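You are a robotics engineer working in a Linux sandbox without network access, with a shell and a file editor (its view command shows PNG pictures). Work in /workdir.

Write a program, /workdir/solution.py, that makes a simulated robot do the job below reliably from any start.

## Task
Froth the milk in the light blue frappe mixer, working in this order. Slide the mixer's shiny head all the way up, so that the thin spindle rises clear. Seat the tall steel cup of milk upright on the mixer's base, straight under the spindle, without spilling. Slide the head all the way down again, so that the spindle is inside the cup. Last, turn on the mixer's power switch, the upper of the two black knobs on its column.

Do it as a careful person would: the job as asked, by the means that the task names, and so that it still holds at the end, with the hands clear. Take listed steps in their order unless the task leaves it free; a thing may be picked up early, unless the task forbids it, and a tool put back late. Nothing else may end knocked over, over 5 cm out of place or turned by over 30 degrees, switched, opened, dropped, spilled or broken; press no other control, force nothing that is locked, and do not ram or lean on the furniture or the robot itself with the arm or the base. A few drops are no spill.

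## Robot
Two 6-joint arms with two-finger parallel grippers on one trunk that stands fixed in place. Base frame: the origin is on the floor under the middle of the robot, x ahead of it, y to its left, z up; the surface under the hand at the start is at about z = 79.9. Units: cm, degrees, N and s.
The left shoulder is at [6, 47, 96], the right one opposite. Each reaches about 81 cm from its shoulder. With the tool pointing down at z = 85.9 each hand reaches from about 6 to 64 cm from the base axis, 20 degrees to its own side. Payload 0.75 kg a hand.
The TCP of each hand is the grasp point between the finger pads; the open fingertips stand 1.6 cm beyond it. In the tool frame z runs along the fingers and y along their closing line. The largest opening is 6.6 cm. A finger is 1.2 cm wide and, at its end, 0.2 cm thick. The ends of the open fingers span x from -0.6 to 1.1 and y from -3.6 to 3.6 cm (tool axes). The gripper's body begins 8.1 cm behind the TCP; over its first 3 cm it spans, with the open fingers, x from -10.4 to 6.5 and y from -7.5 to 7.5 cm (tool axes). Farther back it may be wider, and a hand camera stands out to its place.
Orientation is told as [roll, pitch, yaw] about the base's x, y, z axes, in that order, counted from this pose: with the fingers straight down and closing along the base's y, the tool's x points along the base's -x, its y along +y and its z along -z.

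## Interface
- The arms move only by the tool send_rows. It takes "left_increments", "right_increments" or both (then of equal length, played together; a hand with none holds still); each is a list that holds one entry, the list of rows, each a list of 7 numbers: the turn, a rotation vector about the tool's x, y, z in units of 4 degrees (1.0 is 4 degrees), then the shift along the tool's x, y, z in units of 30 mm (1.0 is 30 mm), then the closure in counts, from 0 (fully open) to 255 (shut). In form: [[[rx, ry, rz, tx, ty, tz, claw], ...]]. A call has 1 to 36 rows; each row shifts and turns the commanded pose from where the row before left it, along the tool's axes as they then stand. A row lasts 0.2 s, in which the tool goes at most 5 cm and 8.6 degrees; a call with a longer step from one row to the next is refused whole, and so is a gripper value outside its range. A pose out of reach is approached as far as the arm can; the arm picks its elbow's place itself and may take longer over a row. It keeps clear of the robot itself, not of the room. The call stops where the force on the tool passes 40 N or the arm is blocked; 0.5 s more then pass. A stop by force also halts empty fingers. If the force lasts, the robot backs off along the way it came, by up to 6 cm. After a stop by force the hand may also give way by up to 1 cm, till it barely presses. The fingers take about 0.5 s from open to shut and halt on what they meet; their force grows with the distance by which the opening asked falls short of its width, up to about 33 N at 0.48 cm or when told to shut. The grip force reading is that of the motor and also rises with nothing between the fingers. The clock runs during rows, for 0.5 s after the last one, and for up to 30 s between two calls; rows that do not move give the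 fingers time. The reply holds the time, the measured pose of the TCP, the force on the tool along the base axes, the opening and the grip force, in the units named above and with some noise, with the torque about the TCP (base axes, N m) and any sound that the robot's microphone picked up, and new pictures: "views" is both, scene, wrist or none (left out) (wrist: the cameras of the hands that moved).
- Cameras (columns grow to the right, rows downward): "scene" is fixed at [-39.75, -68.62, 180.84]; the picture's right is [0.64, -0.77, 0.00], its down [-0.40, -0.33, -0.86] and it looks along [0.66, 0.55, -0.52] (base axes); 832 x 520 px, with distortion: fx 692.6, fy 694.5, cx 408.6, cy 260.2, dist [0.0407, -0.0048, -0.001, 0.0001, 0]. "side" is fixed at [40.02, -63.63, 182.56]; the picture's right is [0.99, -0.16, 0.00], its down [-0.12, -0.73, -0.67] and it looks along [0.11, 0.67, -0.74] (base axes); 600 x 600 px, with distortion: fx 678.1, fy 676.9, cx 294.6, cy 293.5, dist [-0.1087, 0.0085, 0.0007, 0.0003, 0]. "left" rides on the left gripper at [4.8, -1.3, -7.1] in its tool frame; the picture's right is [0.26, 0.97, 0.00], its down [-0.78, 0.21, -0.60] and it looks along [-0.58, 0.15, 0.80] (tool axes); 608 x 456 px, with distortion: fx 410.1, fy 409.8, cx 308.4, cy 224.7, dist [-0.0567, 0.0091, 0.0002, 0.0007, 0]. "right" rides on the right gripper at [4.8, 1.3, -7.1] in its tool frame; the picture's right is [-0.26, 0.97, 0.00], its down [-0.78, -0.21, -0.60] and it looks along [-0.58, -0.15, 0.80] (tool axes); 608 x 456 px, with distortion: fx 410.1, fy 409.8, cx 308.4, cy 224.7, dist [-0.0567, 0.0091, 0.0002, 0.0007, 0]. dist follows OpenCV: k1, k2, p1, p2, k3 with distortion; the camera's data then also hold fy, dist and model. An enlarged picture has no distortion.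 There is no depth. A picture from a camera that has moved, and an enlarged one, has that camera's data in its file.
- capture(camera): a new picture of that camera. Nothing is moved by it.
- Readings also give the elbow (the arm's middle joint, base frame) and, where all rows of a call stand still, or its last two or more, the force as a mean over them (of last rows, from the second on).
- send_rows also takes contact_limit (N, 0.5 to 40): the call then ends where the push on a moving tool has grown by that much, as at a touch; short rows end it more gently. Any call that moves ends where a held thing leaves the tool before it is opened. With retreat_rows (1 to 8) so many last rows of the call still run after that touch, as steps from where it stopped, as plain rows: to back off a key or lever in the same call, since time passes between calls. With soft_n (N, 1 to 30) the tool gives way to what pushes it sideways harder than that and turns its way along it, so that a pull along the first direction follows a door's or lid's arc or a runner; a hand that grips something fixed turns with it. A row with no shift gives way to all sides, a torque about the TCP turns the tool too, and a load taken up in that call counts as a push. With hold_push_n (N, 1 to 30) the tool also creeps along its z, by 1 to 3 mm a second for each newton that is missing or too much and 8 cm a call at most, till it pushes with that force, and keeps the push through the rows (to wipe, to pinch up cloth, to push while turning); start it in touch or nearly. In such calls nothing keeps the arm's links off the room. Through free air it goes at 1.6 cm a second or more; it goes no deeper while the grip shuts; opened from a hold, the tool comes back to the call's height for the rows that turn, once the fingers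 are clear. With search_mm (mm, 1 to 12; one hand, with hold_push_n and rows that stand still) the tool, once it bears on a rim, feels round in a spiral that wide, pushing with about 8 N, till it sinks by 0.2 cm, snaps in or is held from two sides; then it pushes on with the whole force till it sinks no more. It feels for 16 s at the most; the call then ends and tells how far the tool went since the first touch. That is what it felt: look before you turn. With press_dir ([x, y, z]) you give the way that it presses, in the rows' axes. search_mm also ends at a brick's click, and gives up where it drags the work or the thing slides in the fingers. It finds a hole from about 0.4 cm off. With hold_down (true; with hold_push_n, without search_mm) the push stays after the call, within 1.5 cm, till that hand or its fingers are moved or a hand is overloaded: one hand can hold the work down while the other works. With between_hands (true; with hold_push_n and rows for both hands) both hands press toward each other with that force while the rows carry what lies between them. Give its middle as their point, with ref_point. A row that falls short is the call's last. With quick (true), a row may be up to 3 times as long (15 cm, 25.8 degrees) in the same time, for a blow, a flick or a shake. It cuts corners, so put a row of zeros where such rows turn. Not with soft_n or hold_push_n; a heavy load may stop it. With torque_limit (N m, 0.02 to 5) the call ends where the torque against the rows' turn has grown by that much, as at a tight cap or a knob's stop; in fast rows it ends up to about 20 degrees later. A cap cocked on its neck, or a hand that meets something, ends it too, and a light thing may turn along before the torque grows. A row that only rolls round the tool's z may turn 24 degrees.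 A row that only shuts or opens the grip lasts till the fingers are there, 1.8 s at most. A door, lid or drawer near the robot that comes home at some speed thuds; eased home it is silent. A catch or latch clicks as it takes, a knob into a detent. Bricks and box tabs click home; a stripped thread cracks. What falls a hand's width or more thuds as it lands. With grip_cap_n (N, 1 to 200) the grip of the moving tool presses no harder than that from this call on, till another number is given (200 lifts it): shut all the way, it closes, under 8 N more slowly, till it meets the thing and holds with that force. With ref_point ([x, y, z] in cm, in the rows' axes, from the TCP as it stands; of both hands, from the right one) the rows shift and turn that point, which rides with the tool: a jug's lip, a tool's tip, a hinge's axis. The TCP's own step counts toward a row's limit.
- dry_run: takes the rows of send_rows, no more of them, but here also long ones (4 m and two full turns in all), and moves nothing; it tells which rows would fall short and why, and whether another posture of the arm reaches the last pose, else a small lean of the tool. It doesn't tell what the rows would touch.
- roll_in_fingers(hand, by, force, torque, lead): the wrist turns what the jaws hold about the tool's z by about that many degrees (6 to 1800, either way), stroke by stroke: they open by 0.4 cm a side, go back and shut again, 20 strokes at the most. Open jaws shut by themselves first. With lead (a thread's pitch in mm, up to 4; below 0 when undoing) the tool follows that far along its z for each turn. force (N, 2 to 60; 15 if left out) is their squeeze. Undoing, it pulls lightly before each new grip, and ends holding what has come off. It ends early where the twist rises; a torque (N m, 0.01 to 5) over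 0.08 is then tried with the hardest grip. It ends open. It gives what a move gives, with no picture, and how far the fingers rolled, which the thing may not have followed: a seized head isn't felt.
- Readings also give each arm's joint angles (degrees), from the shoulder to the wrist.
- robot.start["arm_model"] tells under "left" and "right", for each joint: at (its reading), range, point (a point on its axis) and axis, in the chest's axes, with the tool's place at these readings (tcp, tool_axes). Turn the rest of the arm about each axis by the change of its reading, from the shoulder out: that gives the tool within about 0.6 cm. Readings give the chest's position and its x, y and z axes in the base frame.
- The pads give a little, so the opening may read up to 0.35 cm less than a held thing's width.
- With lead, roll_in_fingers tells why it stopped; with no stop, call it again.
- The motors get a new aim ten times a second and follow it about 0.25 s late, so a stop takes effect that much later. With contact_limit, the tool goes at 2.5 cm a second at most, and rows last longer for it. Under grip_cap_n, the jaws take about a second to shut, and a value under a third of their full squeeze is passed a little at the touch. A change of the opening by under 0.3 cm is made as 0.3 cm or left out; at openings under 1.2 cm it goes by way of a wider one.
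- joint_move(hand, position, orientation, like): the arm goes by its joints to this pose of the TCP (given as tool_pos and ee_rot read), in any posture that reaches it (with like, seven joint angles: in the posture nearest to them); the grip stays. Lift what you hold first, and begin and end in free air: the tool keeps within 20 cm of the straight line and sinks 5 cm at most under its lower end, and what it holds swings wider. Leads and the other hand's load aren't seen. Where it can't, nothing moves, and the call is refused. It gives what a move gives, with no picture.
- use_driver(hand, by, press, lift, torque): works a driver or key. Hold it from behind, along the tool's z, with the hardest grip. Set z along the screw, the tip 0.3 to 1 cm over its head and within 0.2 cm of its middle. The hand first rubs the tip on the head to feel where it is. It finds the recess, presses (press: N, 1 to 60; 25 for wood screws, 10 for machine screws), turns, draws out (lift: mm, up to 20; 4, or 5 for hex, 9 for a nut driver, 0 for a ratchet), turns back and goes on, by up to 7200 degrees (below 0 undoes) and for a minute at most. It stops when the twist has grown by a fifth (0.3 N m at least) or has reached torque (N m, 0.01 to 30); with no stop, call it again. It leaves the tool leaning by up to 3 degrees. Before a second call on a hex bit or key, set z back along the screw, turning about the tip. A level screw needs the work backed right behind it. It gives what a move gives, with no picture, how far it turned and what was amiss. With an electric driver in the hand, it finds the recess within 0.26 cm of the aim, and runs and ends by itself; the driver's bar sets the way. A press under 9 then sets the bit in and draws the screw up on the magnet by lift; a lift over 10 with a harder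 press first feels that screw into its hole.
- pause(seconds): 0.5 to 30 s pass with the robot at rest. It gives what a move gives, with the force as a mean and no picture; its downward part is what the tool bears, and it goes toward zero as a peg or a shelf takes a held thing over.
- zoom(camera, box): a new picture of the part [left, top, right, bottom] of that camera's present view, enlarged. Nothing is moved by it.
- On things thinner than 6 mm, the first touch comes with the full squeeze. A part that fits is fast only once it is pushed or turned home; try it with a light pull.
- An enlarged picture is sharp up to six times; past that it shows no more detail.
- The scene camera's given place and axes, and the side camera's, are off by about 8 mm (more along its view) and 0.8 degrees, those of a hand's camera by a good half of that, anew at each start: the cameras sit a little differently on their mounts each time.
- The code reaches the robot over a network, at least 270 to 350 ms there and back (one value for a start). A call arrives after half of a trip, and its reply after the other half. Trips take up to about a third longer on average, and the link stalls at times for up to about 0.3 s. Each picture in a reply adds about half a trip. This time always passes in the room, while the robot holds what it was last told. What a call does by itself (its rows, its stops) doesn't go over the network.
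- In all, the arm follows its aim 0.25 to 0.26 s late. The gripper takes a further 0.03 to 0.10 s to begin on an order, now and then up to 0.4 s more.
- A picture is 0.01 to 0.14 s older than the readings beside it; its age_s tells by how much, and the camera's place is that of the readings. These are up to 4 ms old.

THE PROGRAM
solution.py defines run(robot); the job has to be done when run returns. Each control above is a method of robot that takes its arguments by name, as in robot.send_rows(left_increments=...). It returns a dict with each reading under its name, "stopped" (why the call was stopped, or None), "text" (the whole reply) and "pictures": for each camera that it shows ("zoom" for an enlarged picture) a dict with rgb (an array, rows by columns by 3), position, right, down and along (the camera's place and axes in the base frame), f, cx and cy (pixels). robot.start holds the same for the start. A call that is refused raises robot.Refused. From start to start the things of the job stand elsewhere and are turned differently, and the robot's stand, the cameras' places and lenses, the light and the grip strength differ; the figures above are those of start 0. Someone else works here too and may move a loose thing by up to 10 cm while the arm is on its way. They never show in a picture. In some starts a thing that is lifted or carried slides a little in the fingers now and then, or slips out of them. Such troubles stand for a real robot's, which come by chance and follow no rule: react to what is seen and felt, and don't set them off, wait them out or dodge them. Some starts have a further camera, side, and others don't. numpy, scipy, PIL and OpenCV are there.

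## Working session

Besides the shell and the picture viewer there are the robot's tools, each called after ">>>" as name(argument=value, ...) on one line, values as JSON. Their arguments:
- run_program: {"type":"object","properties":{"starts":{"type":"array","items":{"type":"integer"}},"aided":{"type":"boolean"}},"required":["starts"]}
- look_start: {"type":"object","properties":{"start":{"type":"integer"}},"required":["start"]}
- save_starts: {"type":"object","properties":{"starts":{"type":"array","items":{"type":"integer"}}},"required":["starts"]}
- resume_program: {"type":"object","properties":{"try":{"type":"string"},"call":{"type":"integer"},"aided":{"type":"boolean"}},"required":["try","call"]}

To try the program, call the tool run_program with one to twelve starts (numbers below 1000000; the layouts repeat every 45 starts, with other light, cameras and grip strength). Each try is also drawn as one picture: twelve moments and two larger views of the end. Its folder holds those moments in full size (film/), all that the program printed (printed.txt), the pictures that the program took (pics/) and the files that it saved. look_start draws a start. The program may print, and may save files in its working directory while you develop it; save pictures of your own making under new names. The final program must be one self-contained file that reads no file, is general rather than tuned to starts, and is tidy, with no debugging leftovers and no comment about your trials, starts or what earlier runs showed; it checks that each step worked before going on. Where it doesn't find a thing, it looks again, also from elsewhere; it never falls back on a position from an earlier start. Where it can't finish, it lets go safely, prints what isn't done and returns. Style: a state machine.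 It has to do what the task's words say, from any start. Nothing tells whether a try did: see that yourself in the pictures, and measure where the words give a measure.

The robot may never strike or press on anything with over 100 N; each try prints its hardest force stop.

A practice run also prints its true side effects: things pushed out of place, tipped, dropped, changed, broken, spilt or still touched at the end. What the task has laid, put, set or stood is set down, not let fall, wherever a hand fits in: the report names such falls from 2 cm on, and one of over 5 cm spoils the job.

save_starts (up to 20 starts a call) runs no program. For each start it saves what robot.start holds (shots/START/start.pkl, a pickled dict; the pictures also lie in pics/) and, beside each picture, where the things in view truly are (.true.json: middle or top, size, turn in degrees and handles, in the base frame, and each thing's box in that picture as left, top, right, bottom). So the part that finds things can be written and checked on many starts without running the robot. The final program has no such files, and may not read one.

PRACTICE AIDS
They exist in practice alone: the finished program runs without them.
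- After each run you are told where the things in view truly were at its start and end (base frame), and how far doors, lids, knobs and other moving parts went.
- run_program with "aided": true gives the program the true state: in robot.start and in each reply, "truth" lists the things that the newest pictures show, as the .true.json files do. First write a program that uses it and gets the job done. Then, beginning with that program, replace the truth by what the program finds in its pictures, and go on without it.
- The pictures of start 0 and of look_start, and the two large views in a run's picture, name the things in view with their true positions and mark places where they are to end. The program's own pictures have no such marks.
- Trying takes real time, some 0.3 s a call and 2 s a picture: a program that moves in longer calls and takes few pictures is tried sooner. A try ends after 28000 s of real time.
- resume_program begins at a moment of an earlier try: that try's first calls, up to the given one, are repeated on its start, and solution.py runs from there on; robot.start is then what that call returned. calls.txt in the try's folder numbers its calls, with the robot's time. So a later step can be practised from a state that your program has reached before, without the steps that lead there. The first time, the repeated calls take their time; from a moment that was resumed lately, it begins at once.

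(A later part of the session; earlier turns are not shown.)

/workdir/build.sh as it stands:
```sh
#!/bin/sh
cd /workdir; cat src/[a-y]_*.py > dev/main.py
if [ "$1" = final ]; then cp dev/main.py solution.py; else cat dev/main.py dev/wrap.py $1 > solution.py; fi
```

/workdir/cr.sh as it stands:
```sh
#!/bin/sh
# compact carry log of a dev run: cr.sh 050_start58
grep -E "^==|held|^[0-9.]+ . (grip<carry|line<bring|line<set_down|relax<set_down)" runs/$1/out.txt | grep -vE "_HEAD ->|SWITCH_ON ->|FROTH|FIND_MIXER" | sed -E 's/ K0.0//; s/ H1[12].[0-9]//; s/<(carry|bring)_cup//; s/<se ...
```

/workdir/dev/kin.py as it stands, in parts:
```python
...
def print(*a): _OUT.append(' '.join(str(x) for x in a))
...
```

```bash
cd /workdir && ./build.sh final; ./cr.sh 052_start39 | grep -B1 -A3 LOOSE | cut -c1-150
```

```text
r line [-16.3 1.2 12.1] e0.2 w 0.4 C[-13.4 -1. 1.5] t9 h51 | 0.77 0.45
== LOOSE 6
r line [-5.9 -1.2 13. ] e1.7 w 0.23 C[-4.2 -3.7 -0. ] t0 h50 | 0.81 1.70
r line_d [-5.8 -1.2 12.9] e2.3 w 0.23 C[-4.1 -3.7 -0. ] t0 h50
r relax_d [-5.8 -1.2 12.9] e0. w 0.25 C[-4. -3.7 -0. ] t0 h50
--
r line [-11.9 -3.7 11.1] e-0.2 w 0.61 C[-14.2 -1.5 0.5] t1 h59 | 0.69 0.00
== LOOSE 5
r line [-2.2 -6.6 11.7] e1.  w 0.49 C[-3.9 -3.8 0. ] t1 h45 | 0.77 1.45
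r relax_d [-2.3 -7.2 11.6] e0.  w 0.51 C[-3.9 -4.1 0.2] t4 h46
r grip [-2.3 -7.2 11.7] e0.  w 2.81 C[-3.8 -3.9 -0. ] t0 h45
--
r line [-11.9 -3.7 11.2] e-0.2 w 0.6 C[-14.2 -1.5 0.8] t2 h59 | 0.69 0.25
== LOOSE 4
r line [-2.2 -6.5 11.8] e1.1 w 0.45 C[-3.8 -3.6 0.2] t2 h45 | 0.79 1.60
r relax_d [-2.2 -7.1 11.8] e0.1 w 0.47 C[-3.8 -4.1 0.4] t4 h48
r grip [-2.2 -7.1 11.8] e0.1 w 2.77 C[-3.6 -3.9 -0. ] t0 h48
--
r line [-11.9 -3.8 10.9] e-0.4 w 0.73 C[-14.4 -1.7 0.5] t1 h55 | 0.68 0.30
== LOOSE 3
r line [-2.1 -6.9 11.1] e0.4 w 0.0 C[-13.5 -1.3 -3. ] t0 h52 | 0.32 -0.60
r relax_d [-2. -6.7 11.2] e0.1 w 0.0 C[-13.5 -1.3 -3. ] t0 h52
r grip [-2.1 -6.7 11.2] e0.1 w 2.79 C[-13.5 -1.3 -3. ] t0 h52
--
r line [-11.9 -3.6 11.4] e-0.  w 0.77 C[-14.5 -1.6 1. ] t0 h51 | 0.66 0.20
== LOOSE 2
r line [-2.2 -6.9 11.7] e1.  w 0.0 C[-14.4 -1.7 -3. ] t0 h45 | 0.31 -0.65
r relax_d [-2.1 -6.8 11.7] e0.  w 0.0 C[-14.4 -1.7 -3. ] t0 h45
r grip [-2.1 -6.8 11.6] e-0. w 2.79 C[-14.4 -1.7 -3. ] t0 h45
--
r line [-11.8 -4. 10.9] e-0.3 w 0.36 C[-13.8 -1. 1. ] t10 h33 | 0.71 0.55
== LOOSE 1
r line [-2.1 -6.8 11.1] e0.5 w 0.0 C[-15. 8.7 -5.6] t90 h24 | 0.32 -0.55
r relax_d [-2.2 -6.6 11.2] e0.1 w 0.0 C[-15. 8.7 -5.6] t90 h24
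r grip [-2.2 -6.6 11.2] e0.1 w 2.79 C[-15. 8.7 -5.6] t90 h24
```

```bash
cd /workdir; python3 - <<'E'
import re,glob,numpy as np,collections
top,bot,short=[],[],[]; E=[]
for f in sorted(glob.glob('runs/0[345]*/out.txt')):
    H=None; last=None
    for l in open(f):
        m=re.search(r' H(-?[\d.]+)',l)
        if m: H=float(m[1])
        if 'pull_bar' in l: last=l
        if l.startswith('lift') and H is not None and float(l.split()[1])>0.4:
            v=float(l.split()[2]); (top if H>6 else bot).append(round(v-H,2))
            if 0.05<H<11.95: short.append((f[5:-8],H,v))
            F=np.array(re.search(r'F \[([^\]]*)\]',last)[1].split(),float); E.append(np.linalg.norm(F))
print('top',sorted(collections.Counter(top).items())); print('bottom',sorted(collections.Counter(bot).items())); print(short); print(np.percentile(E,[10,50,90,100]))
E
grep -h "pull_bar.*stopped" runs/0[345]*/out.txt | wc -l; grep -h "stopped" runs/0[345]*/out.txt | awk '{print $3}' | sort | uniq -c; grep -h "switch_on.*stopped\|roll_fin.*stopped" runs/04[1-9]*/out.txt | sed -E 's/ C\[[^]]*\] t[0-9]+ h-?[0-9]+//' | cut -c1-190 | tail -8
```

```text
top [(-0.25, 1), (-0.2, 1), (-0.1, 1), (-0.05, 1), (0.0, 12), (0.05, 22), (0.1, 10), (0.15, 2), (0.2, 1)]
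bottom [(-0.4, 1), (-0.3, 1), (-0.2, 1), (-0.15, 1), (-0.1, 2), (-0.05, 14), (0.0, 19), (0.05, 4)]
[('031_start436', 10.2, 10.3), ('031_start897', 10.5, 10.5), ('032_start436', 10.6, 10.6), ('032_start436', 11.8, 11.85), ('032_start666', 11.7, 11.75), ('042_start542', 11.7, 11.8), ('047_start2012', 11.9, 12.0), ('049_start2016', 10.7, 10.7), ('049_start2022', 11.4, 11.5)]
[10.54035718 18.43908891 28.90799465 39.37003937]
9
      2 grip<switch_on
      2 line<bring_cup
      9 line<sweep_fin
     12 line<switch_on
      9 pull_bar<slide_head
      2 relax<switch_on
      1 settle<bring_cup
      5 settle<sweep_fin
      2 switch_on
48.6 l relax<switch_on [6.9 -10.6 17.8] e [0. 0. 0.] F [-2 0 -1] w 6.54 q [-40 62 34 94 44 -37] H0.0 K66.8 stopped in row 4 (left hand): the force on the tool passed its limit at 40 N (the r
272.7 r line<switch_on [7. -10. 22.6] e [0. 0. 0.] F [-9 -5 0] w 2.63 q [37 52 48 -144 13 -45] H0.0 K-0.0 stopped in row 12 (right hand): the force on the tool passed its limit at 40 N (the 
297.7 r line<switch_on [7. -10.1 22.4] e [0. 0. 0.] F [-4 -3 0] w 2.48 q [13 50 52 126 26 48] H0.0 K-0.0 stopped in row 11 (right hand): the force on the tool passed its limit at 40 N (the r
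256.8 r line<switch_on [6.9 -10. 22.3] e [0. 0. 0.] F [0 1 -1] w 2.62 q [38 48 61 -151 31 -26] H0.0 K0.0 stopped in row 10 (right hand): the force on the tool passed its limit at 40 N (the r
```

```bash
cd /workdir && ls && wc -l src/*.py && cat src/f_job.py
```

```text
an1.py
an10.py
an11.py
an12.py
an13.py
an14.py
an2.py
an20.py
an3.py
an4.py
an5.py
an6.py
an7.py
an8.py
an9.py
build.sh
chk.py
cr.sh
cv.py
dev
e1.py
e2.py
e3.py
ed.py
hc.py
kf.py
kn.py
kn2.py
kn3.py
kn4.py
kn5.py
kn6.py
kn7.py
kn8.py
kv.py
mont.py
mv.py
o.sh
off.py
off2.py
off3.py
off4.py
p.sh
pc.py
pics
rel.py
runs
shots
sim.py
sl.py
sm.py
solution.py
src
st.py
st2.py
stands.py
start0
summ.py
t1.py
t2.py
t3.py
t4.py
t5.py
tri.py
v
vw.py
   94 src/a_geometry.py
  104 src/b_shapes.py
  338 src/c_vision.py
  372 src/d_arm.py
  186 src/e_plans.py
  458 src/f_job.py
 1552 total
# ---------------------------------------------------------------------------- the job

class State(enum.Enum):
    FIND_MIXER = "find the mixer"
    RAISE_HEAD = "raise the head"
    FIND_CUP = "find the cup"
    CARRY_CUP = "put the cup on the base"
    SEAT_CUP = "seat the cup under the spindle"
    LOWER_HEAD = "lower the head"
    SWITCH_ON = "turn on the power"
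    FROTH = "let the milk froth"
    DONE = "done"


ATTEMPTS = {State.FIND_MIXER: 2, State.RAISE_HEAD: 5, State.FIND_CUP: 12, State.CARRY_CUP: 12,
            State.SEAT_CUP: 9, State.LOWER_HEAD: 4, State.SWITCH_ON: 9, State.FROTH: 3}
SEAT_TOLERANCE, SLIDE_TOLERANCE, HEAD_TOLERANCE, KNOB_TOLERANCE = 0.6, 0.7, 0.3, 5
FROTH_TIME = 15
EASY_REACH = 68
EMPTY = 0.1
ANY_ROLL = (0, -70, 70, -110, 110, -150, 150)


class Job:
    """The state machine. Each state's method does its step, checks it and names the next state."""

    def __init__(self, robot):
        self.robot = robot
        self.arms = [Arm(robot, side) for side in SHOULDERS]
        self.cameras = [name for name in ("scene", "side") if name in robot.start["pictures"]]
        self.mixer_in = {}
        self.lift = 0.0
        self.cup, self.doubted = None, []
        self.votes = np.zeros(len(HANDLE_ANGLES))
        self.visits = dict.fromkeys(State, 0)

    def run(self):
        steps = {State.FIND_MIXER: self.find_mixer, State.RAISE_HEAD: self.raise_head,
                 State.FIND_CUP: self.find_cup, State.CARRY_CUP: self.carry_cup,
                 State.SEAT_CUP: self.seat_cup, State.LOWER_HEAD: self.lower_head,
                 State.SWITCH_ON: self.switch_on, State.FROTH: self.froth}
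        state = State.FIND_MIXER
        try:
            while state is not State.DONE:
                self.visits[state] += 1
                if self.visits[state] > ATTEMPTS[state]:
                    raise GiveUp("it kept failing")
                try:
                    state = steps[state]()
                except Stopped:
                    self.back_off()
            print("Done: the cup is seated, the head is down and the power is on.")
        except (GiveUp, self.robot.Refused) as trouble:
            left = list(State)[list(State).index(state):-1]
            print(f"Could not {state.value}: {trouble}. Not done: {', '.join(s.value for s in left)}.")
            if self.arm.claw == SHUT:
                self.back_off()
        for arm in self.arms:
            with contextlib.suppress(GiveUp, Stopped, self.robot.Refused):
                self.withdraw(arm)

    # What is where

    @property
    def handle(self):
        return HANDLE_ANGLES[self.votes.argmax()]

    @property
    def cup_on_base(self):
        return self.cup[2] > COUNTER

    def obstacles(self, cup=True, head=True, knob=True):
        parts = fixed_obstacles() + (head_obstacles(self.lift) if head else [])
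        if knob:
            parts.append(solid(*(FIN + POWER_KNOB)))
        if cup and self.cup is not None:
            parts += cup_obstacle(self.cup, self.handle if self.votes.max() > 4 else None)
        elif cup:
            parts.append(solid([*WORKTOP[0], COUNTER], [*WORKTOP[1], COUNTER + CUP_HEIGHT]))
        return np.array(parts)

    def screens(self):
        return head_boxes(self.lift) + ([] if self.cup is None else [cup_box(self.cup)])

    def look_at(self, arm, target, distance, pitch, swing=0, rolls=(0,)):
        room = 5 if arm.sightings else 10
        poses = arm.choose(viewpoints(arm, np.array(target), distance, pitch, swing, rolls),
                           self.obstacles(), FULL_OPENING, room)
        if poses:
            arm.travel(arm.joints_for(poses[0]), self.obstacles())
        if arm.claw:
            arm.grip(FULL_OPENING)
        return arm.look(self.screens())

    def zoom(self, camera, centre, radius):
        """An enlarged view from a fixed camera, placed in the mixer's frame; None if out of sight."""
        whole = View(self.robot.start["pictures"][camera])
        whole.pose = inv(self.mixer_in[camera]) @ whole.pose
        half = radius * whole.pixels_per_cm(centre)
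        box = np.clip(whole.project(centre) + [[-half], [half]], 0, whole.size).astype(int)
        if (box[1] - box[0]).min() < half:
            return None
        view = View(self.robot.zoom(camera=camera, box=box.ravel().tolist())["pictures"]["zoom"])
        view.pose = inv(self.mixer_in[camera]) @ view.pose
        return view

    def use(self, arm):
        """Hand the work to this arm: the other one makes room, and this one gets its bearings."""
        if arm is not self.arm:
            self.withdraw(self.arm)
        self.arm = arm
        outward = 1 if arm.side == "left" else -1
        for distance, pitch, swing, roll in ((50, 19, 0, 0), (42, 14, 25, -30), (42, 19, -20, 30),
                                             (34, 9, 0, 0), (56, 26, 0, 0)):
            if len(arm.sightings) < 4:
                self.look_at(arm, (4, -2, 16), distance, pitch, swing * outward, [roll * outward])
        return len(arm.sightings) >= 3

    def back_off(self):
        """Come clear of whatever has stopped the hand."""
        with contextlib.suppress(Stopped):
            self.arm.grip(max(self.arm.opening, RIM_OPENING))
            self.arm.line(backed(self.arm.pose, 6))

    def withdraw(self, arm):
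        if arm.mixer is not None and abs(arm.goal - arm.home).max() > 3:
            arm.travel(arm.home, self.obstacles())

    def nearest_arm(self, point):
        return min(self.arms, key=lambda arm: arm.distance(point))

    def arms_in_turn(self):
        return sorted(self.arms, key=lambda arm: arm is not self.arm)

    # Finding the mixer

    def find_mixer(self):
        for arm in self.arms:
            arm.find_mount()
        for camera in self.cameras:
            mixer = locate_mixer(View(self.robot.capture(camera=camera)["pictures"][camera]))
            if mixer is not None:
                self.mixer_in[camera] = mixer
        mixer = next(iter(self.mixer_in.values())) if self.mixer_in else self.sweep_for_mixer()
        if mixer is None:
            return State.FIND_MIXER
        for arm in self.arms:
            arm.expect_mixer(upright(mixer, mixer[2, 3]))
        if not self.use(self.nearest_arm(POWER_KNOB)):
            self.withdraw(self.arm)
            return State.FIND_MIXER
        for arm in self.arms:
            if arm is not self.arm:
                arm.expect_mixer(upright(self.arm.mixer, self.arm.mixer[2, 3]))
        return State.RAISE_HEAD

    def sweep_for_mixer(self):
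        """Look round with the hands' cameras, close to the robot."""
        for arm in self.arms:
            mixer = None
            for swing in (35, 10, 60):
                inward = -np.sign(arm.shoulder[1]) * swing
                arm.follow([np.array([inward, -35, 110, 0, 70, 0])], 3)
                view = View(arm.picture())
                view.mask_fingers(arm.finger_mount, arm.opening)
                mixer = locate_mixer(view, tilt=3)
                if mixer is not None:
                    break
            arm.follow([arm.home], 3)
            if mixer is not None:
                return mixer
        return None

    # The head

    def raise_head(self):
        return State.FIND_CUP if self.slide_head(HEAD_TRAVEL) else State.RAISE_HEAD

    def lower_head(self):
        if not self.slide_head(0.0):
            return State.LOWER_HEAD
        return State.SWITCH_ON if any(map(spindle_in_cup, self.head_views())) else State.RAISE_HEAD

    def head_views(self):
        for distance, swing in ((36, 0), (30, -20), (42, 20)):
            yield self.look_at(self.arm, (0, -2, 20 + self.lift / 2), distance, 10, swing)

    def measure_lift(self):
        score, lift = 0.2, None
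        for seen in map(head_lift, self.head_views()):
            if seen[0] > score:
                score, lift = seen
            if score > 0.4:
                break
        if lift is None:
            raise GiveUp("the head is not to be seen")
        self.lift = float(np.clip(lift, 0, HEAD_TRAVEL))

    def slide_head(self, end):
        """Take the head by its bar and slide it against its stop; True if it is then seen there."""
        self.use(self.nearest_arm(POWER_KNOB))
        arm = self.arm
        poses = arm.choose(bar_options(arm, self.lift, end), self.obstacles(head=False), BAR_OPENING, 4)
        if not poses:
            raise GiveUp("the head's bar is out of reach")
        arm.travel(arm.joints_for(poses[0]), self.obstacles())
        arm.grip(BAR_OPENING)
        arm.line(backed(poses[1], 3))
        arm.settle(0.4)
        arm.line(poses[1], speed=1)
        stop_felt = 0.6 < arm.grip(0) < 2.6 and self.pull_bar(end)
        arm.relax()
        arm.grip(BAR_OPENING)
        arm.line(backed(arm.pose, 7))
        self.measure_lift()
        return abs(self.lift - end) < HEAD_TOLERANCE * (1 if stop_felt else 0.4)

    def pull_bar(self, end):
        """Lead the held bar on in short steps, easing off sideways strain; True if it meets its stop."""
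        arm, sense = self.arm, 1 if end > HEAD_TRAVEL / 2 else -1
        lowest = arm.pose[:3, 3] - EZ * self.lift
        push, stalls = 14.0 * sense, 0
        for count in range(24):
            q, before = arm.measured, self.lift
            step = (np.clip(sense * (end - self.lift) + 1.2, 1.2, 2.4) + 0.5 * stalls) * sense
            arm.rest()
            with contextlib.suppress(Stopped):
                arm.glide([levered(arm, q, lowest + EZ * (self.lift + step))], 1, push=EZ * push)
            self.lift = arm.pose[2, 3] - lowest[2]
            gain = sense * (self.lift - before)
            if gain < 0.1 and count > 1 and sense * (end - self.lift) < 0.7:
                return True
            stalls = stalls + 1 if gain < 0.3 else 0
            if stalls >= 5 or abs(arm.measured).max() > WOUND_UP - 2:
                break
            push = np.clip(push + 6 * (arm.measured - q)[1], -24, 24)
            sideways = arm.read("contact_force") @ arm.mixer[:3, :3] * [1, 1, 0]
            lowest += 0.008 * sideways
        return False

    # The cup

    def find_cup(self):
        """Get a first idea of the cup's place, from the fixed cameras or else from the hands'."""
        last, self.cup = self.cup, None
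        for view, area in self.cup_searches(last):
            score, foot = find_cups(view, area)[0]
            if score > 0.58:
                self.cup, self.votes = foot, handle_votes(view, foot)
                return State.SEAT_CUP if self.cup_on_base else State.CARRY_CUP
        raise GiveUp("the cup is not to be seen")

    def cup_searches(self, last):
        for camera in self.mixer_in:
            view = self.zoom(camera, np.r_[WORKTOP.mean(0), 0], 48)
            for _, foot in find_cups(view, WORKTOP, 3) if view else ():
                close = self.zoom(camera, foot + EZ * 6, 12)
                if close:
                    yield close, square(foot, 3)
        spots = [(-18, 14, 4), (-4, 24, 4), (-24, 36, 4), (-28, 0, 4), (-6, -12, 4)]
        for spot in spots if last is None else [last + EZ * 7, *spots]:
            if self.use(self.nearest_arm(spot)):
                yield self.look_at(self.arm, spot, 42, 50, 0, ANY_ROLL), np.clip(square(spot, 28), *WORKTOP)

    def inspect_cup(self):
        """Measure the cup's place from close by; False if it is not there."""
        for distance, pitch, swing in ((26, 50, 0), (34, 50, 15), (26, 40, -15), (26, 50, 0)):
            view = self.look_at(self.arm, self.cup + EZ * 9, distance, pitch, swing, ANY_ROLL)
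            score, foot = find_cups(view, square(self.cup, 13))[0]
            if score < 0.6:
                continue
            moved = norm((foot - self.cup)[:2])
            self.votes = self.votes * (0.7 if moved < 2 else 0) + handle_votes(view, foot)
            self.cup = np.r_[foot[:2], support(foot)]
            if moved < 4:
                return True
        return False

    def plan_carry(self):
        """The arm that carries the cup next and its poses: onto the base, or else within reach."""
        carrier, seater = self.nearest_arm(self.cup), self.nearest_arm(SEAT)
        moves = []
        for arm in (seater, carrier):
            porch = min(PORCHES, key=arm.distance)
            if all(arm is nearest or arm.distance(place) < EASY_REACH
                   for place, nearest in ((self.cup, carrier), (porch, seater))):
                moves.append((arm, porch))

        def stretch(spot):
            return max(seater.distance(spot), carrier.distance(spot), 60) + norm(spot) / 9

        if not self.cup_on_base:
            moves += [(carrier, spot) for spot in sorted(RELAY_SPOTS, key=stretch)[:6]]
        for arm, end in moves:
            options = carry_options(arm, self.cup, end, self.handle)
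            poses = arm.choose(options, self.obstacles(cup=False), RIM_OPENING, 2)
            if poses:
                return arm, poses
        raise GiveUp("the cup is out of reach")

    def carry_cup(self):
        if not self.use(self.plan_carry()[0]) or not self.inspect_cup():
            return State.FIND_CUP
        arm, poses = self.plan_carry()
        if arm is not self.arm:
            return State.CARRY_CUP
        arm.travel(arm.joints_for(poses[0]), self.obstacles())
        arm.grip(RIM_OPENING)
        arm.line(poses[1])
        arm.settle()
        if not self.cup_has_stayed():
            arm.line(poses[0])
            return State.CARRY_CUP
        arm.line(poses[2], speed=0.7)
        too_high = arm.pose[2, 3] - poses[2][2, 3]
        if too_high < 0.6 and EMPTY < arm.grip(0) < 1.6:
            self.bring_cup([shifted(pose, EZ * too_high) for pose in poses[3:-3]])
        arm.grip(RIM_OPENING)
        arm.line(*off_the_rim(arm.pose), speed=1)
        return State.SEAT_CUP if self.cup_on_base else State.CARRY_CUP

    def cup_has_stayed(self):
        """A last look from just above the rim. A doubt about one place is raised only once."""
        score, foot = find_cups(self.arm.look(self.screens()), square(self.cup, 4))[0]
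        if any(norm(place - self.cup) < 0.8 for place in self.doubted + ([foot] if score > 0.5 else [])):
            return True
        self.doubted.append(self.cup)
        return False

    def measure_slide(self, held):
        """How far the cup, taken with its foot at this place in the hand, is seen to hang lower."""
        arm = self.arm
        score, drop = rim_drop(arm.glance(), at(arm.pose, FINGER_CORNERS[2]), at(arm.pose, held))
        return max(drop, 0.0) if score > 0.5 else 0.0

    def bring_cup(self, poses):
        """Carry the pinched cup through the poses for as long as it hardly slides; set it down."""
        arm, first = self.arm, self.arm.pose
        held, reached, firm = at(inv(first), self.cup), None, None
        standing, slid = self.measure_slide(held), 0.0
        for pose in poses:
            try:
                arm.line(shifted(pose, EZ * slid), speed=1.3, push=EZ * CUP_WEIGHT)
            except Stopped:
                if arm.opening > EMPTY and reached is not None and overhangs(at(arm.pose, held)):
                    with contextlib.suppress(Stopped):
                        arm.line(reached)
                break
            reached, firm = pose, firm or max(0.75 * arm.opening, EMPTY)
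            if arm.opening > firm:
                arm.settle(0.4)
            slid = max(self.measure_slide(held) - standing, 0.0)
            if arm.opening <= firm or slid > SLIDE_TOLERANCE:
                break
        foot = self.set_down(at(inv(first), self.cup - EZ * slid))
        turned = wrap(bearing(arm.pose[:, 1]) - bearing(first[:, 1]))
        self.cup, self.votes = np.r_[foot[:2], support(foot)], np.roll(self.votes, round(turned / 3))

    def set_down(self, held):
        """Lower the cup, its foot at this place in the hand, till it stands; gives the foot's place."""
        arm, before = self.arm, np.inf
        foot = at(arm.pose, held)
        with contextlib.suppress(Stopped):
            while arm.opening > EMPTY and support(foot) + 0.15 < foot[2] < before - 0.12:
                arm.line(shifted(arm.pose_at(arm.goal), EZ * (support(foot) - foot[2] - 0.1)), speed=0.5)
                foot, before = at(arm.pose, held), foot[2]
        arm.relax()
        return foot

    def seat_cup(self):
        """Slide the cup over the base till it is seen under the spindle."""
        if not self.inspect_cup():
            return State.FIND_CUP
        if not self.cup_on_base:
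            return State.CARRY_CUP
        if norm(self.cup - SEAT) < SEAT_TOLERANCE:
            return State.LOWER_HEAD
        for arm, opening in itertools.product(self.arms_in_turn(), PUSH_OPENINGS):
            options = push_options(self.cup, self.handle, opening)
            poses = arm.choose(options, self.obstacles(cup=False), opening, 1.5)
            if poses and self.use(arm):
                arm.travel(arm.joints_for(poses[0]), self.obstacles())
                arm.grip(opening)
                for pose, speed in zip(poses[1:], (1.5, 0.5, 0.5)):
                    arm.line(pose, speed=speed)
                    arm.settle()
                arm.line(backed(poses[-1], 8))
                self.cup = SEAT
                return State.SEAT_CUP
        return State.LOWER_HEAD if norm(self.cup - SEAT) < 1.6 * SEAT_TOLERANCE else State.CARRY_CUP

    # The power switch

    def measure_knob(self):
        for distance, pitch, swing in ((26, 14, 0), (22, 19, 15), (30, 24, 25)):
            aside = max(18 - self.arm.facing(POWER_KNOB), 0)
            view = self.look_at(self.arm, POWER_KNOB - 3 * EZ, distance, pitch, swing + aside)
            contrast, angle = knob_angle(view)
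            if contrast > 60:
                return angle
        raise GiveUp("the power knob is not to be seen")

    def plan_switch(self, angle):
        """The arm for the knob, its poses, its opening and its way of turning: rolling, or else sweeping."""
        ways = (roll_options, FIN_OPENING, self.roll_fin), (sweep_options, FULL_OPENING, self.sweep_fin)
        for (options, opening, work), arm in itertools.product(ways, self.arms_in_turn()):
            poses = arm.choose(options(angle), self.obstacles(knob=False), opening, 1.5)
            if poses:
                return arm, poses, opening, work
        raise GiveUp("the power knob is out of reach")

    def switch_on(self):
        """Turn the power knob clockwise till it is seen at its stop."""
        angle = self.measure_knob()
        if angle > KNOB_TRAVEL - KNOB_TOLERANCE:
            return State.FROTH
        arm, poses, opening, work = self.plan_switch(angle)
        if arm is not self.arm:
            self.use(arm)
            return State.SWITCH_ON
        arm.grip(opening)
        arm.travel(arm.joints_for(poses[0]), self.obstacles())
        arm.line(backed(poses[1], 2.5))
        arm.settle()
        with contextlib.suppress(Stopped):
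            arm.line(poses[1], speed=0.5)
        with contextlib.suppress(Stopped):
            work(poses[1], poses[-2])
        arm.relax()
        arm.grip(opening)
        arm.line(arm.pose @ inv(poses[-2]) @ poses[-1])
        return State.SWITCH_ON

    def roll_fin(self, first, last):
        """Pinch the fin and roll the hand from where it has come to rest."""
        arm = self.arm
        arm.relax()
        if 0.4 < arm.grip(0) < 2.2:
            arm.glide([arm.goal + arm.joints_for(last) - arm.joints_for(first)], 2.5)

    def sweep_fin(self, first, last):
        """Push harder bit by bit till the finger has come to the end of its stroke."""
        way = unit((last - first)[:3, 3])
        for force in np.arange(0, 15, 1.5):
            self.arm.line(last, speed=0.5, push=force * way)
            if (last - self.arm.pose)[:3, 3] @ way < 0.2:
                break

    def froth(self):
        """Take the hand away and give the mixer its time."""
        self.withdraw(self.arm)
        self.robot.pause(seconds=FROTH_TIME)
        return State.DONE


def run(robot):
    Job(robot).run()
```

```bash
cd /workdir && cat ed.py build.sh && cat src/d_arm.py
```

```text
import glob
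def sub(a,b,f=None):
    fs=[f] if f else [x for x in sorted(glob.glob('/workdir/src/*.py')) if a in open(x).read()]
    assert len(fs)==1,(len(fs),a)
    s=open(fs[0]).read(); assert s.count(a)==1,(s.count(a),a); open(fs[0],'w').write(s.replace(a,b))
def between(start,end,new):
    fs=[x for x in sorted(glob.glob('/workdir/src/*.py')) if start in open(x).read()]
    assert len(fs)==1,(len(fs),start)
    s=open(fs[0]).read(); i=s.index(start); j=s.index(end,i+1) if end else len(s); open(fs[0],'w').write(s[:i]+new+s[j:])
#!/bin/sh
cd /workdir; cat src/[a-y]_*.py > dev/main.py
if [ "$1" = final ]; then cp dev/main.py solution.py; else cat dev/main.py dev/wrap.py $1 > solution.py; fi
# ---------------------------------------------------------------------------- the arm

SHOULDERS = {"left": np.array([6.0, 47.0, 96.0]), "right": np.array([6.0, -47.0, 96.0])}
UPPER_ARM, FOREARM, HAND, ELBOW_BEND = 30.59, 30.0, 20.0, 11.25
JOINT_LOW = np.array([-110, -90, 26, -168, 10, -168])
JOINT_HIGH = np.array([110, 69, 160, 168, 122, 168])
JOINT_STOPS = np.array([[-174, -103, 14, -173, -104, -173], [174, 69.5, 177, 173, 125, 173]])
STRETCHED_ELBOW, WOUND_UP = 70, 150
JOINT_STIFFNESS = np.array([3.8, 4.0, 14.0, 1.0, 2.0, 0.3])

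# How far the joints' readings, the mixer's first pose and the camera's mount are likely to be off.
JOINT_ERRORS = np.array([1.0, 0.3, 0.4, 2.6, 1.8, 2.8])
MIXER_ERRORS = np.array([3.0, 3.0, 2.0, 0.35, 0.3, 1.5])
MOUNT_ERRORS = np.array([0.06, 0.06, 0.12, 0.25, 0.25, 0.25])

# The hand as balls: x, y, z in the tool's frame and a radius.
FINGER_BALLS = np.array([[0.4, 0.1, 1.1, 0.5], [0.3, 0.6, -0.8, 1.1], [0, 1.5, -3.5, 2], [0, 2, -6.5, 2.4]])
BODY_BALLS = np.array([[0, -5.2, -9.8, 2.4], [0, 5.2, -9.8, 2.4], [0, 0, -12, 4], [0, 0, -16, 4],
                       [4.6, 0, -8, 2.3], [-7.4, 0, -10.5, 3.3], [-4.5, 0, -13, 3]])


class GiveUp(Exception):
    """The job cannot go on."""


class Stopped(Exception):
    """A move has ended against something."""


def links(shoulder, q):
    """The elbow, the wrist and the tool's pose in the base frame."""
    outward = heading(q[0])
    upper, fore = math.radians(q[1] + ELBOW_BEND), math.radians(q[1] + q[2])
    elbow = shoulder + UPPER_ARM * (math.sin(upper) * outward + math.cos(upper) * EZ)
    wrist = elbow + FOREARM * (math.sin(fore) * outward + math.cos(fore) * EZ)
    arm, hand = Rotation.from_euler("ZYZ", [[q[0], q[1] + q[2], 0], q[3:]], degrees=True).as_matrix()
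    return elbow, wrist, frame(arm @ hand, wrist + HAND * arm @ hand[:, 2])


def solve_joints(shoulder, pose):
    """The joints for a tool pose in the base frame; the elbow is straight if it is out of reach."""
    reach = pose[:3, 3] - HAND * pose[:3, 2] - shoulder
    length = norm(reach)
    slope = math.degrees(math.acos(reach[2] / length))
    upper, fore = (math.degrees(math.acos(min(1, (a * a + length * length - b * b) / (2 * a * length))))
                   for a, b in ((UPPER_ARM, FOREARM), (FOREARM, UPPER_ARM)))
    hand = (turn(EZ, bearing(reach)) @ turn(EY, slope + fore)).T @ pose[:3, :3]
    wrist = map(bearing, (hand[:, 2], [hand[2, 2], norm(hand[:2, 2])], [-hand[2, 0], hand[2, 1]]))
    return np.array([bearing(reach), slope - upper - ELBOW_BEND, upper + fore + ELBOW_BEND, *wrist])


def straight(*poses):
    """Closely spaced poses along straight lines through the given ones."""
    path = [poses[0]]
    for a, b in zip(poses, poses[1:]):
        step = untwist(inv(a) @ b)
        count = math.ceil(max(norm(step[:3]) / 1.5, norm(step[3:]) / 5, 1))
        path += [a @ twist(step * k / count) for k in range(1, count + 1)]
    return path


def detours(start, goal):
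    """Paths between two postures: the direct one, then ones that draw the arm in and straighten its wrist."""
    dice, ends = np.random.default_rng(0), np.array([start, goal])
    for width in np.minimum(np.arange(200) / 15, 1):
        folded = [0, -35, dice.uniform(100, 150), 0, 12, 0]
        shares = dice.random((2, 2)) @ [[0, 1, 1, 0, 0, 0], [0, 0, 0, 0, 1, 0]]
        vias = ends + width * (shares * (folded - ends) + dice.normal(size=(2, 6)) * [6, 6, 6, 4, 8, 8])
        corners = [start, *np.clip(vias, JOINT_LOW, JOINT_HIGH), goal]
        yield np.vstack([np.linspace(a, b, 2 + int(abs((b - a) / [2, 2, 3, 6, 6, 8]).max()))[1:]
                         for a, b in zip(corners, corners[1:])])


def spread_about(point, shift, swing):
    """Twists for errors of a pose: shifts, and turns about a point."""
    spread = np.diag([shift] * 3 + [swing] * 3)
    spread[:3, 3:] = np.cross(point, np.eye(3)).T * math.radians(swing)
    return spread


def solid(low, high, radius=0.0):
    """An obstacle: a box, widened sideways by a radius."""
    return np.r_[low, high, radius]


class Arm:
    """One arm, which learns from its camera where it truly is against the mixer."""

    def __init__(self, robot, side):
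        self.robot, self.side, self.shoulder = robot, side, SHOULDERS[side]
        self.reply = robot.start
        self.home = self.goal = self.measured
        self.claw = 0
        self.sense = np.zeros(6)
        self.learnt_leads = np.zeros((2, 6))
        self.trim, self.push = np.zeros(6), np.zeros(3)
        self.command = links(self.shoulder, self.home + self.leads(self.home)[1] * [0, 1, 1, 0, 0, 0])[2]
        self.mount = self.finger_mount = self.mixer = self.first_mixer = None
        self.errors = np.zeros(18)
        self.sightings = []

    # What the arm knows

    def read(self, name):
        return np.array(self.reply[f"{self.side}_{name}"], float)

    def read_pose(self):
        axes = Rotation.from_euler("xyz", self.read("ee_rot"), degrees=True).as_matrix() @ TOOL_DOWN
        return frame(axes, self.read("tool_pos"))

    @property
    def measured(self):
        return solve_joints(self.shoulder, self.read_pose())

    @property
    def pose(self):
        return self.pose_at(self.measured)

    @property
    def opening(self):
        return float(self.read("grip_width"))

    @property
    def root(self):
        return at(inv(self.mixer), self.shoulder)

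    def pose_at(self, q):
        return inv(self.mixer) @ links(self.shoulder, q + self.errors[:6])[2]

    def joints_for(self, pose):
        return solve_joints(self.shoulder, self.mixer @ pose) - self.errors[:6]

    def facing(self, point):
        return bearing(point - self.root)

    def distance(self, point):
        return norm((point - self.root)[:2])

    def expect_mixer(self, mixer):
        self.first_mixer, self.sightings = mixer, []
        self.set_errors(np.zeros(18))

    def set_errors(self, errors):
        self.errors = errors
        self.mixer = self.first_mixer @ twist(errors[6:12])
        self.mount = twist(errors[12:]) @ self.finger_mount

    def picture(self):
        self.reply = {**self.reply, **self.robot.capture(camera=self.side)}
        return self.reply["pictures"][self.side]

    def find_mount(self):
        """Learn how the camera sits, turning the hand for another background if need be."""
        for roll in (0, 40, -40):
            if roll:
                self.follow([self.home + [0, 0, 0, 0, 0, roll]], 3)
            self.finger_mount, share = fit_mount(self.picture(), self.side)
            if share > 0.7:
                return
        raise GiveUp(f"the {self.side} camera does not show its fingers")

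    def glance(self):
        """A view placed in the mixer's frame by the arm's readings."""
        view = View(self.picture())
        view.mask_fingers(self.finger_mount, self.opening)
        view.pose = self.pose @ self.mount
        return view

    def look(self, screens):
        """A view placed by what it shows of the mixer, which also refines the arm's errors."""
        view = self.glance()
        shift, swing, reach = ((3.0, 4.0, 100), (1.0, 2.0, 40), (0.6, 1.0, 20), (0.3, 0.6, 0))[
            min(len(self.sightings), 3)]
        count, share, weights = fit_outline(view, view.paint(), lambda eye: mixer_outline(eye, screens),
                                            spread_about(view.eye, shift, swing), reach)
        if count >= (50 if reach else 20) and share > 0.55:
            play = spread_about(view.eye, 0.06, 0.18)
            values, axes = np.linalg.eigh(weights @ inv(np.eye(6) + play @ play.T @ weights))
            self.sightings.append((self.measured, inv(view.pose), (axes * np.sqrt(abs(values))).T))
            self.calibrate()
        else:
            view.pose = self.pose @ self.mount
        return view

    def calibrate(self):
        likely = np.r_[JOINT_ERRORS, MIXER_ERRORS, MOUNT_ERRORS]

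        def misfit(errors):
            self.set_errors(errors)
            return np.concatenate([errors / likely] + [
                softened(weight @ untwist(self.pose_at(q) @ self.mount @ seen), 2.5)
                for q, seen, weight in self.sightings])

        self.set_errors(least_squares(misfit, self.errors).x)

    # Planning

    def clearance(self, q, obstacles, opening):
        elbow, wrist, pose = links(self.shoulder, q + self.errors[:6])
        hand = np.vstack([*both_fingers(FINGER_BALLS[:, :3], opening), BODY_BALLS[:, :3]])
        centres = at(inv(self.mixer), np.vstack([at(pose, hand), np.linspace(wrist, elbow, 7)]))[:, None]
        radii = np.r_[FINGER_BALLS[:, 3], FINGER_BALLS[:, 3], BODY_BALLS[:, 3], [4.2] * 7]
        gaps = np.maximum(np.maximum(obstacles[:, :3] - centres, centres - obstacles[:, 3:6]), 0)
        sideways = np.maximum(norm(gaps[..., :2], axis=-1) - obstacles[:, 6], 0)
        return (np.hypot(sideways, gaps[..., 2]).min(1) - radii).min()

    def strain(self, path, obstacles, opening, room):
        """A cost for joint values that come near their limits or within room of an obstacle."""
        path = np.array(path)
        spare = np.minimum(path - JOINT_LOW, JOINT_HIGH - path).min(0)
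        if spare.min() < 0 or abs(np.diff(path, axis=0)).max(initial=0) > 100:
            return np.inf
        gap = min(self.clearance(q, obstacles, opening) for q in path)
        if gap < 0:
            return np.inf
        cramp = np.maximum(1 - spare / [16, 16, 36, 16, 16, 16], 0) ** 2 @ [3, 3, 10, 3, 3, 3]
        return cramp + max(1 - gap / room, 0) ** 2 * 8

    def choose(self, options, obstacles, opening, room):
        """Of (cost, poses) options, the poses that cost least with their strain, or None."""
        best, least = None, np.inf
        for cost, poses in sorted(options, key=lambda option: option[0]):
            if cost >= least:
                break
            path = [self.joints_for(pose) for pose in poses]
            cost += self.strain(path, obstacles, opening, room)
            if cost < least:
                best, least = poses, cost
        return best

    # Moving

    def leads(self, q):
        """How far each joint's command must run ahead of it, against friction, in either sense."""
        lean = math.sin(math.radians(q[1] + ELBOW_BEND))
        return self.learnt_leads + [[-0.2, -1.75 - 1.35 * lean, -1.0, -0.2, -0.3, -0.2],
                                    [0.2, 0.05 - 0.55 * lean, -0.2, 0.2, 0.1, 0.2]]

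    def levers(self, q):
        """For each joint, the tool's shift and turn (in its own axes) for one degree."""
        back = inv(self.pose_at(q))
        return np.array([untwist(back @ self.pose_at(q + step)) for step in np.eye(6) / 10]) * 10

    def bend(self, q, push):
        """How far the soft joints give way when the tool pushes with this force."""
        return np.degrees(self.levers(q)[:, :3] @ (push @ self.pose_at(q)[:3, :3]) / 100) / JOINT_STIFFNESS

    def send(self, commands):
        """Play the commanded poses, one row each."""
        rows = []
        for command in commands:
            step = untwist(inv(self.command) @ command)
            count = math.ceil(max(norm(step[:3]) / 4.7, norm(step[3:]) / 8.2, 1))
            for k in range(count):
                row = untwist(inv(twist(step * k / count)) @ twist(step * (k + 1) / count))
                rows.append([*(row[3:] / 4).tolist(), *(row[:3] / 3).tolist(), self.claw])
            self.command = command
        for k in range(0, len(rows), 36):
            self.reply = self.robot.send_rows(**{f"{self.side}_increments": [rows[k:k + 36]]})
            if self.reply["stopped"]:
                self.rest()
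                sag = self.leads(self.goal).mean(0) * [0, 1, 0, 0, 0, 0]
                self.command = links(self.shoulder, self.goal + sag)[2]
                raise Stopped(self.reply["stopped"])

    def milestones(self, path):
        """How far it is from the present goal to each of these joint values, turns counted in."""
        path = np.array([self.goal, *path])
        poses = [links(self.shoulder, q)[2] for q in path]
        steps = np.array([untwist(inv(a) @ b) for a, b in zip(poses, poses[1:])])
        return np.cumsum(1e-6 + np.max([norm(steps[:, :3], axis=1), norm(steps[:, 3:], axis=1) / 2,
                                        abs(np.diff(path, axis=0)).max(1) / 3], axis=0))

    def glide(self, path, speed, push=None):
        """Ease through joint values at about this speed (cm a row), ending with this push on the work."""
        marks, path = np.r_[0, self.milestones(path)], np.array([self.goal, *path])
        count = math.ceil(marks[-1] / speed) + 3
        pace = np.minimum(np.minimum(np.arange(count), np.arange(count)[::-1]) + 0.5, 3)
        commands = []
        old_push, self.push = self.push, self.push if push is None else np.array(push, float)
        for share in np.cumsum(pace) / pace.sum():
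            q = np.array([np.interp(share * marks[-1], marks, joint) for joint in path.T])
            self.sense = np.clip(self.sense + (q - self.goal) / 0.08, -1, 1)
            self.goal = q
            back, forth = self.leads(q)
            lead = self.trim + back + (forth - back) * (1 + self.sense) / 2
            if old_push.any() or self.push.any():
                lead += self.bend(q, old_push + share * (self.push - old_push))
            commands.append(links(self.shoulder, np.clip(q + lead, *JOINT_STOPS))[2])
        self.send(commands)

    def follow(self, path, speed, push=None):
        """Glide along the path. A stretched arm's own friction may stop it: go on while that gains ground."""
        while True:
            to_go, opening = self.milestones(path)[-1], self.opening
            try:
                return self.glide(path, speed, push)
            except Stopped:
                passed = norm(np.array(path) - self.goal, axis=1).argmin()
                path = path[min(passed + 1, len(path) - 1):]
                left = self.milestones(path)[-1]
                if self.goal[2] > STRETCHED_ELBOW or left > to_go - 0.1 or self.opening < opening / 2:
                    raise
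                if left < 0.5:
                    return None

    def line(self, *poses, speed=1.5, push=None):
        path = straight(self.pose_at(self.goal), *poses)[1:]
        self.follow([self.joints_for(pose) for pose in path], speed, push)

    def settle(self, tolerance=0.2):
        """Work off what friction has left between the tool and its goal, sparing the sticky shoulder."""
        weights, reluctance = np.repeat([1, 0.1], 3), np.diag([0.1, 20, 0.1, 0.05, 0.05, 0.05])
        goal = self.goal
        for _ in range(5):
            miss = untwist(inv(self.pose) @ self.pose_at(goal))
            if not tolerance < norm(miss[:3]) < 2.5:
                break
            step = np.linalg.lstsq(np.vstack([(self.levers(goal) * weights).T, reluctance]),
                                   np.r_[miss * weights, np.zeros(6)], rcond=None)[0]
            self.trim += step
            self.sense = np.clip(self.sense + step / 0.25, -1, 1)
            with contextlib.suppress(Stopped):
                self.glide([goal], 1)

    def travel(self, goal, obstacles):
        """Go to joint values through free air."""
        start = self.goal
        ends = [self.clearance(q, obstacles, self.opening) for q in (start, goal)]
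        best, most = None, -np.inf
        for path in detours(start, goal):
            growth = 0.25 * np.arange(-1, len(path) - 1)
            wanted = np.minimum(np.minimum(ends[0] + growth, ends[1] + growth[::-1]), 4)
            spare = min(self.clearance(q, obstacles, self.opening) - gap for q, gap in zip(path, wanted))
            if spare > most + 0.2:
                best, most = path, spare
            if most > -0.3:
                break
        if most < -2.5:
            raise GiveUp(f"the {self.side} arm has no free way")
        self.trim = np.zeros(6)
        self.follow(best, 3.5)
        self.learn_lag(self.sense * (abs(goal - start) > 3))

    def learn_lag(self, moved):
        """Put a small lag in free air down to friction, and a large one to a command that was cut short."""
        for rows in (0, 4):
            self.send([self.command] * rows)
            miss = inv(self.pose_at(self.goal)) @ self.pose
            if norm(untwist(miss) / np.repeat([1.6, 2.4], 3)) < 1:
                lag = np.clip(self.goal - self.measured, -1, 1)
                self.learnt_leads += 0.4 * lag * [moved < -0.9, moved > 0.9]
                return
        self.command = self.command @ miss

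    def grip(self, opening):
        """Set the fingers' opening; gives the opening that they reach."""
        self.claw = round(SHUT * (1 - opening / FULL_OPENING))
        self.send([self.command] * 3)
        return self.opening

    def rest(self):
        """Take the place where the tool is for its goal."""
        self.goal, self.sense, self.trim = self.measured, np.zeros(6), np.zeros(6)

    def relax(self):
        """Stop pressing on whatever the tool touches."""
        self.rest()
        with contextlib.suppress(Stopped):
            self.glide([self.goal], 1, push=np.zeros(3))
```

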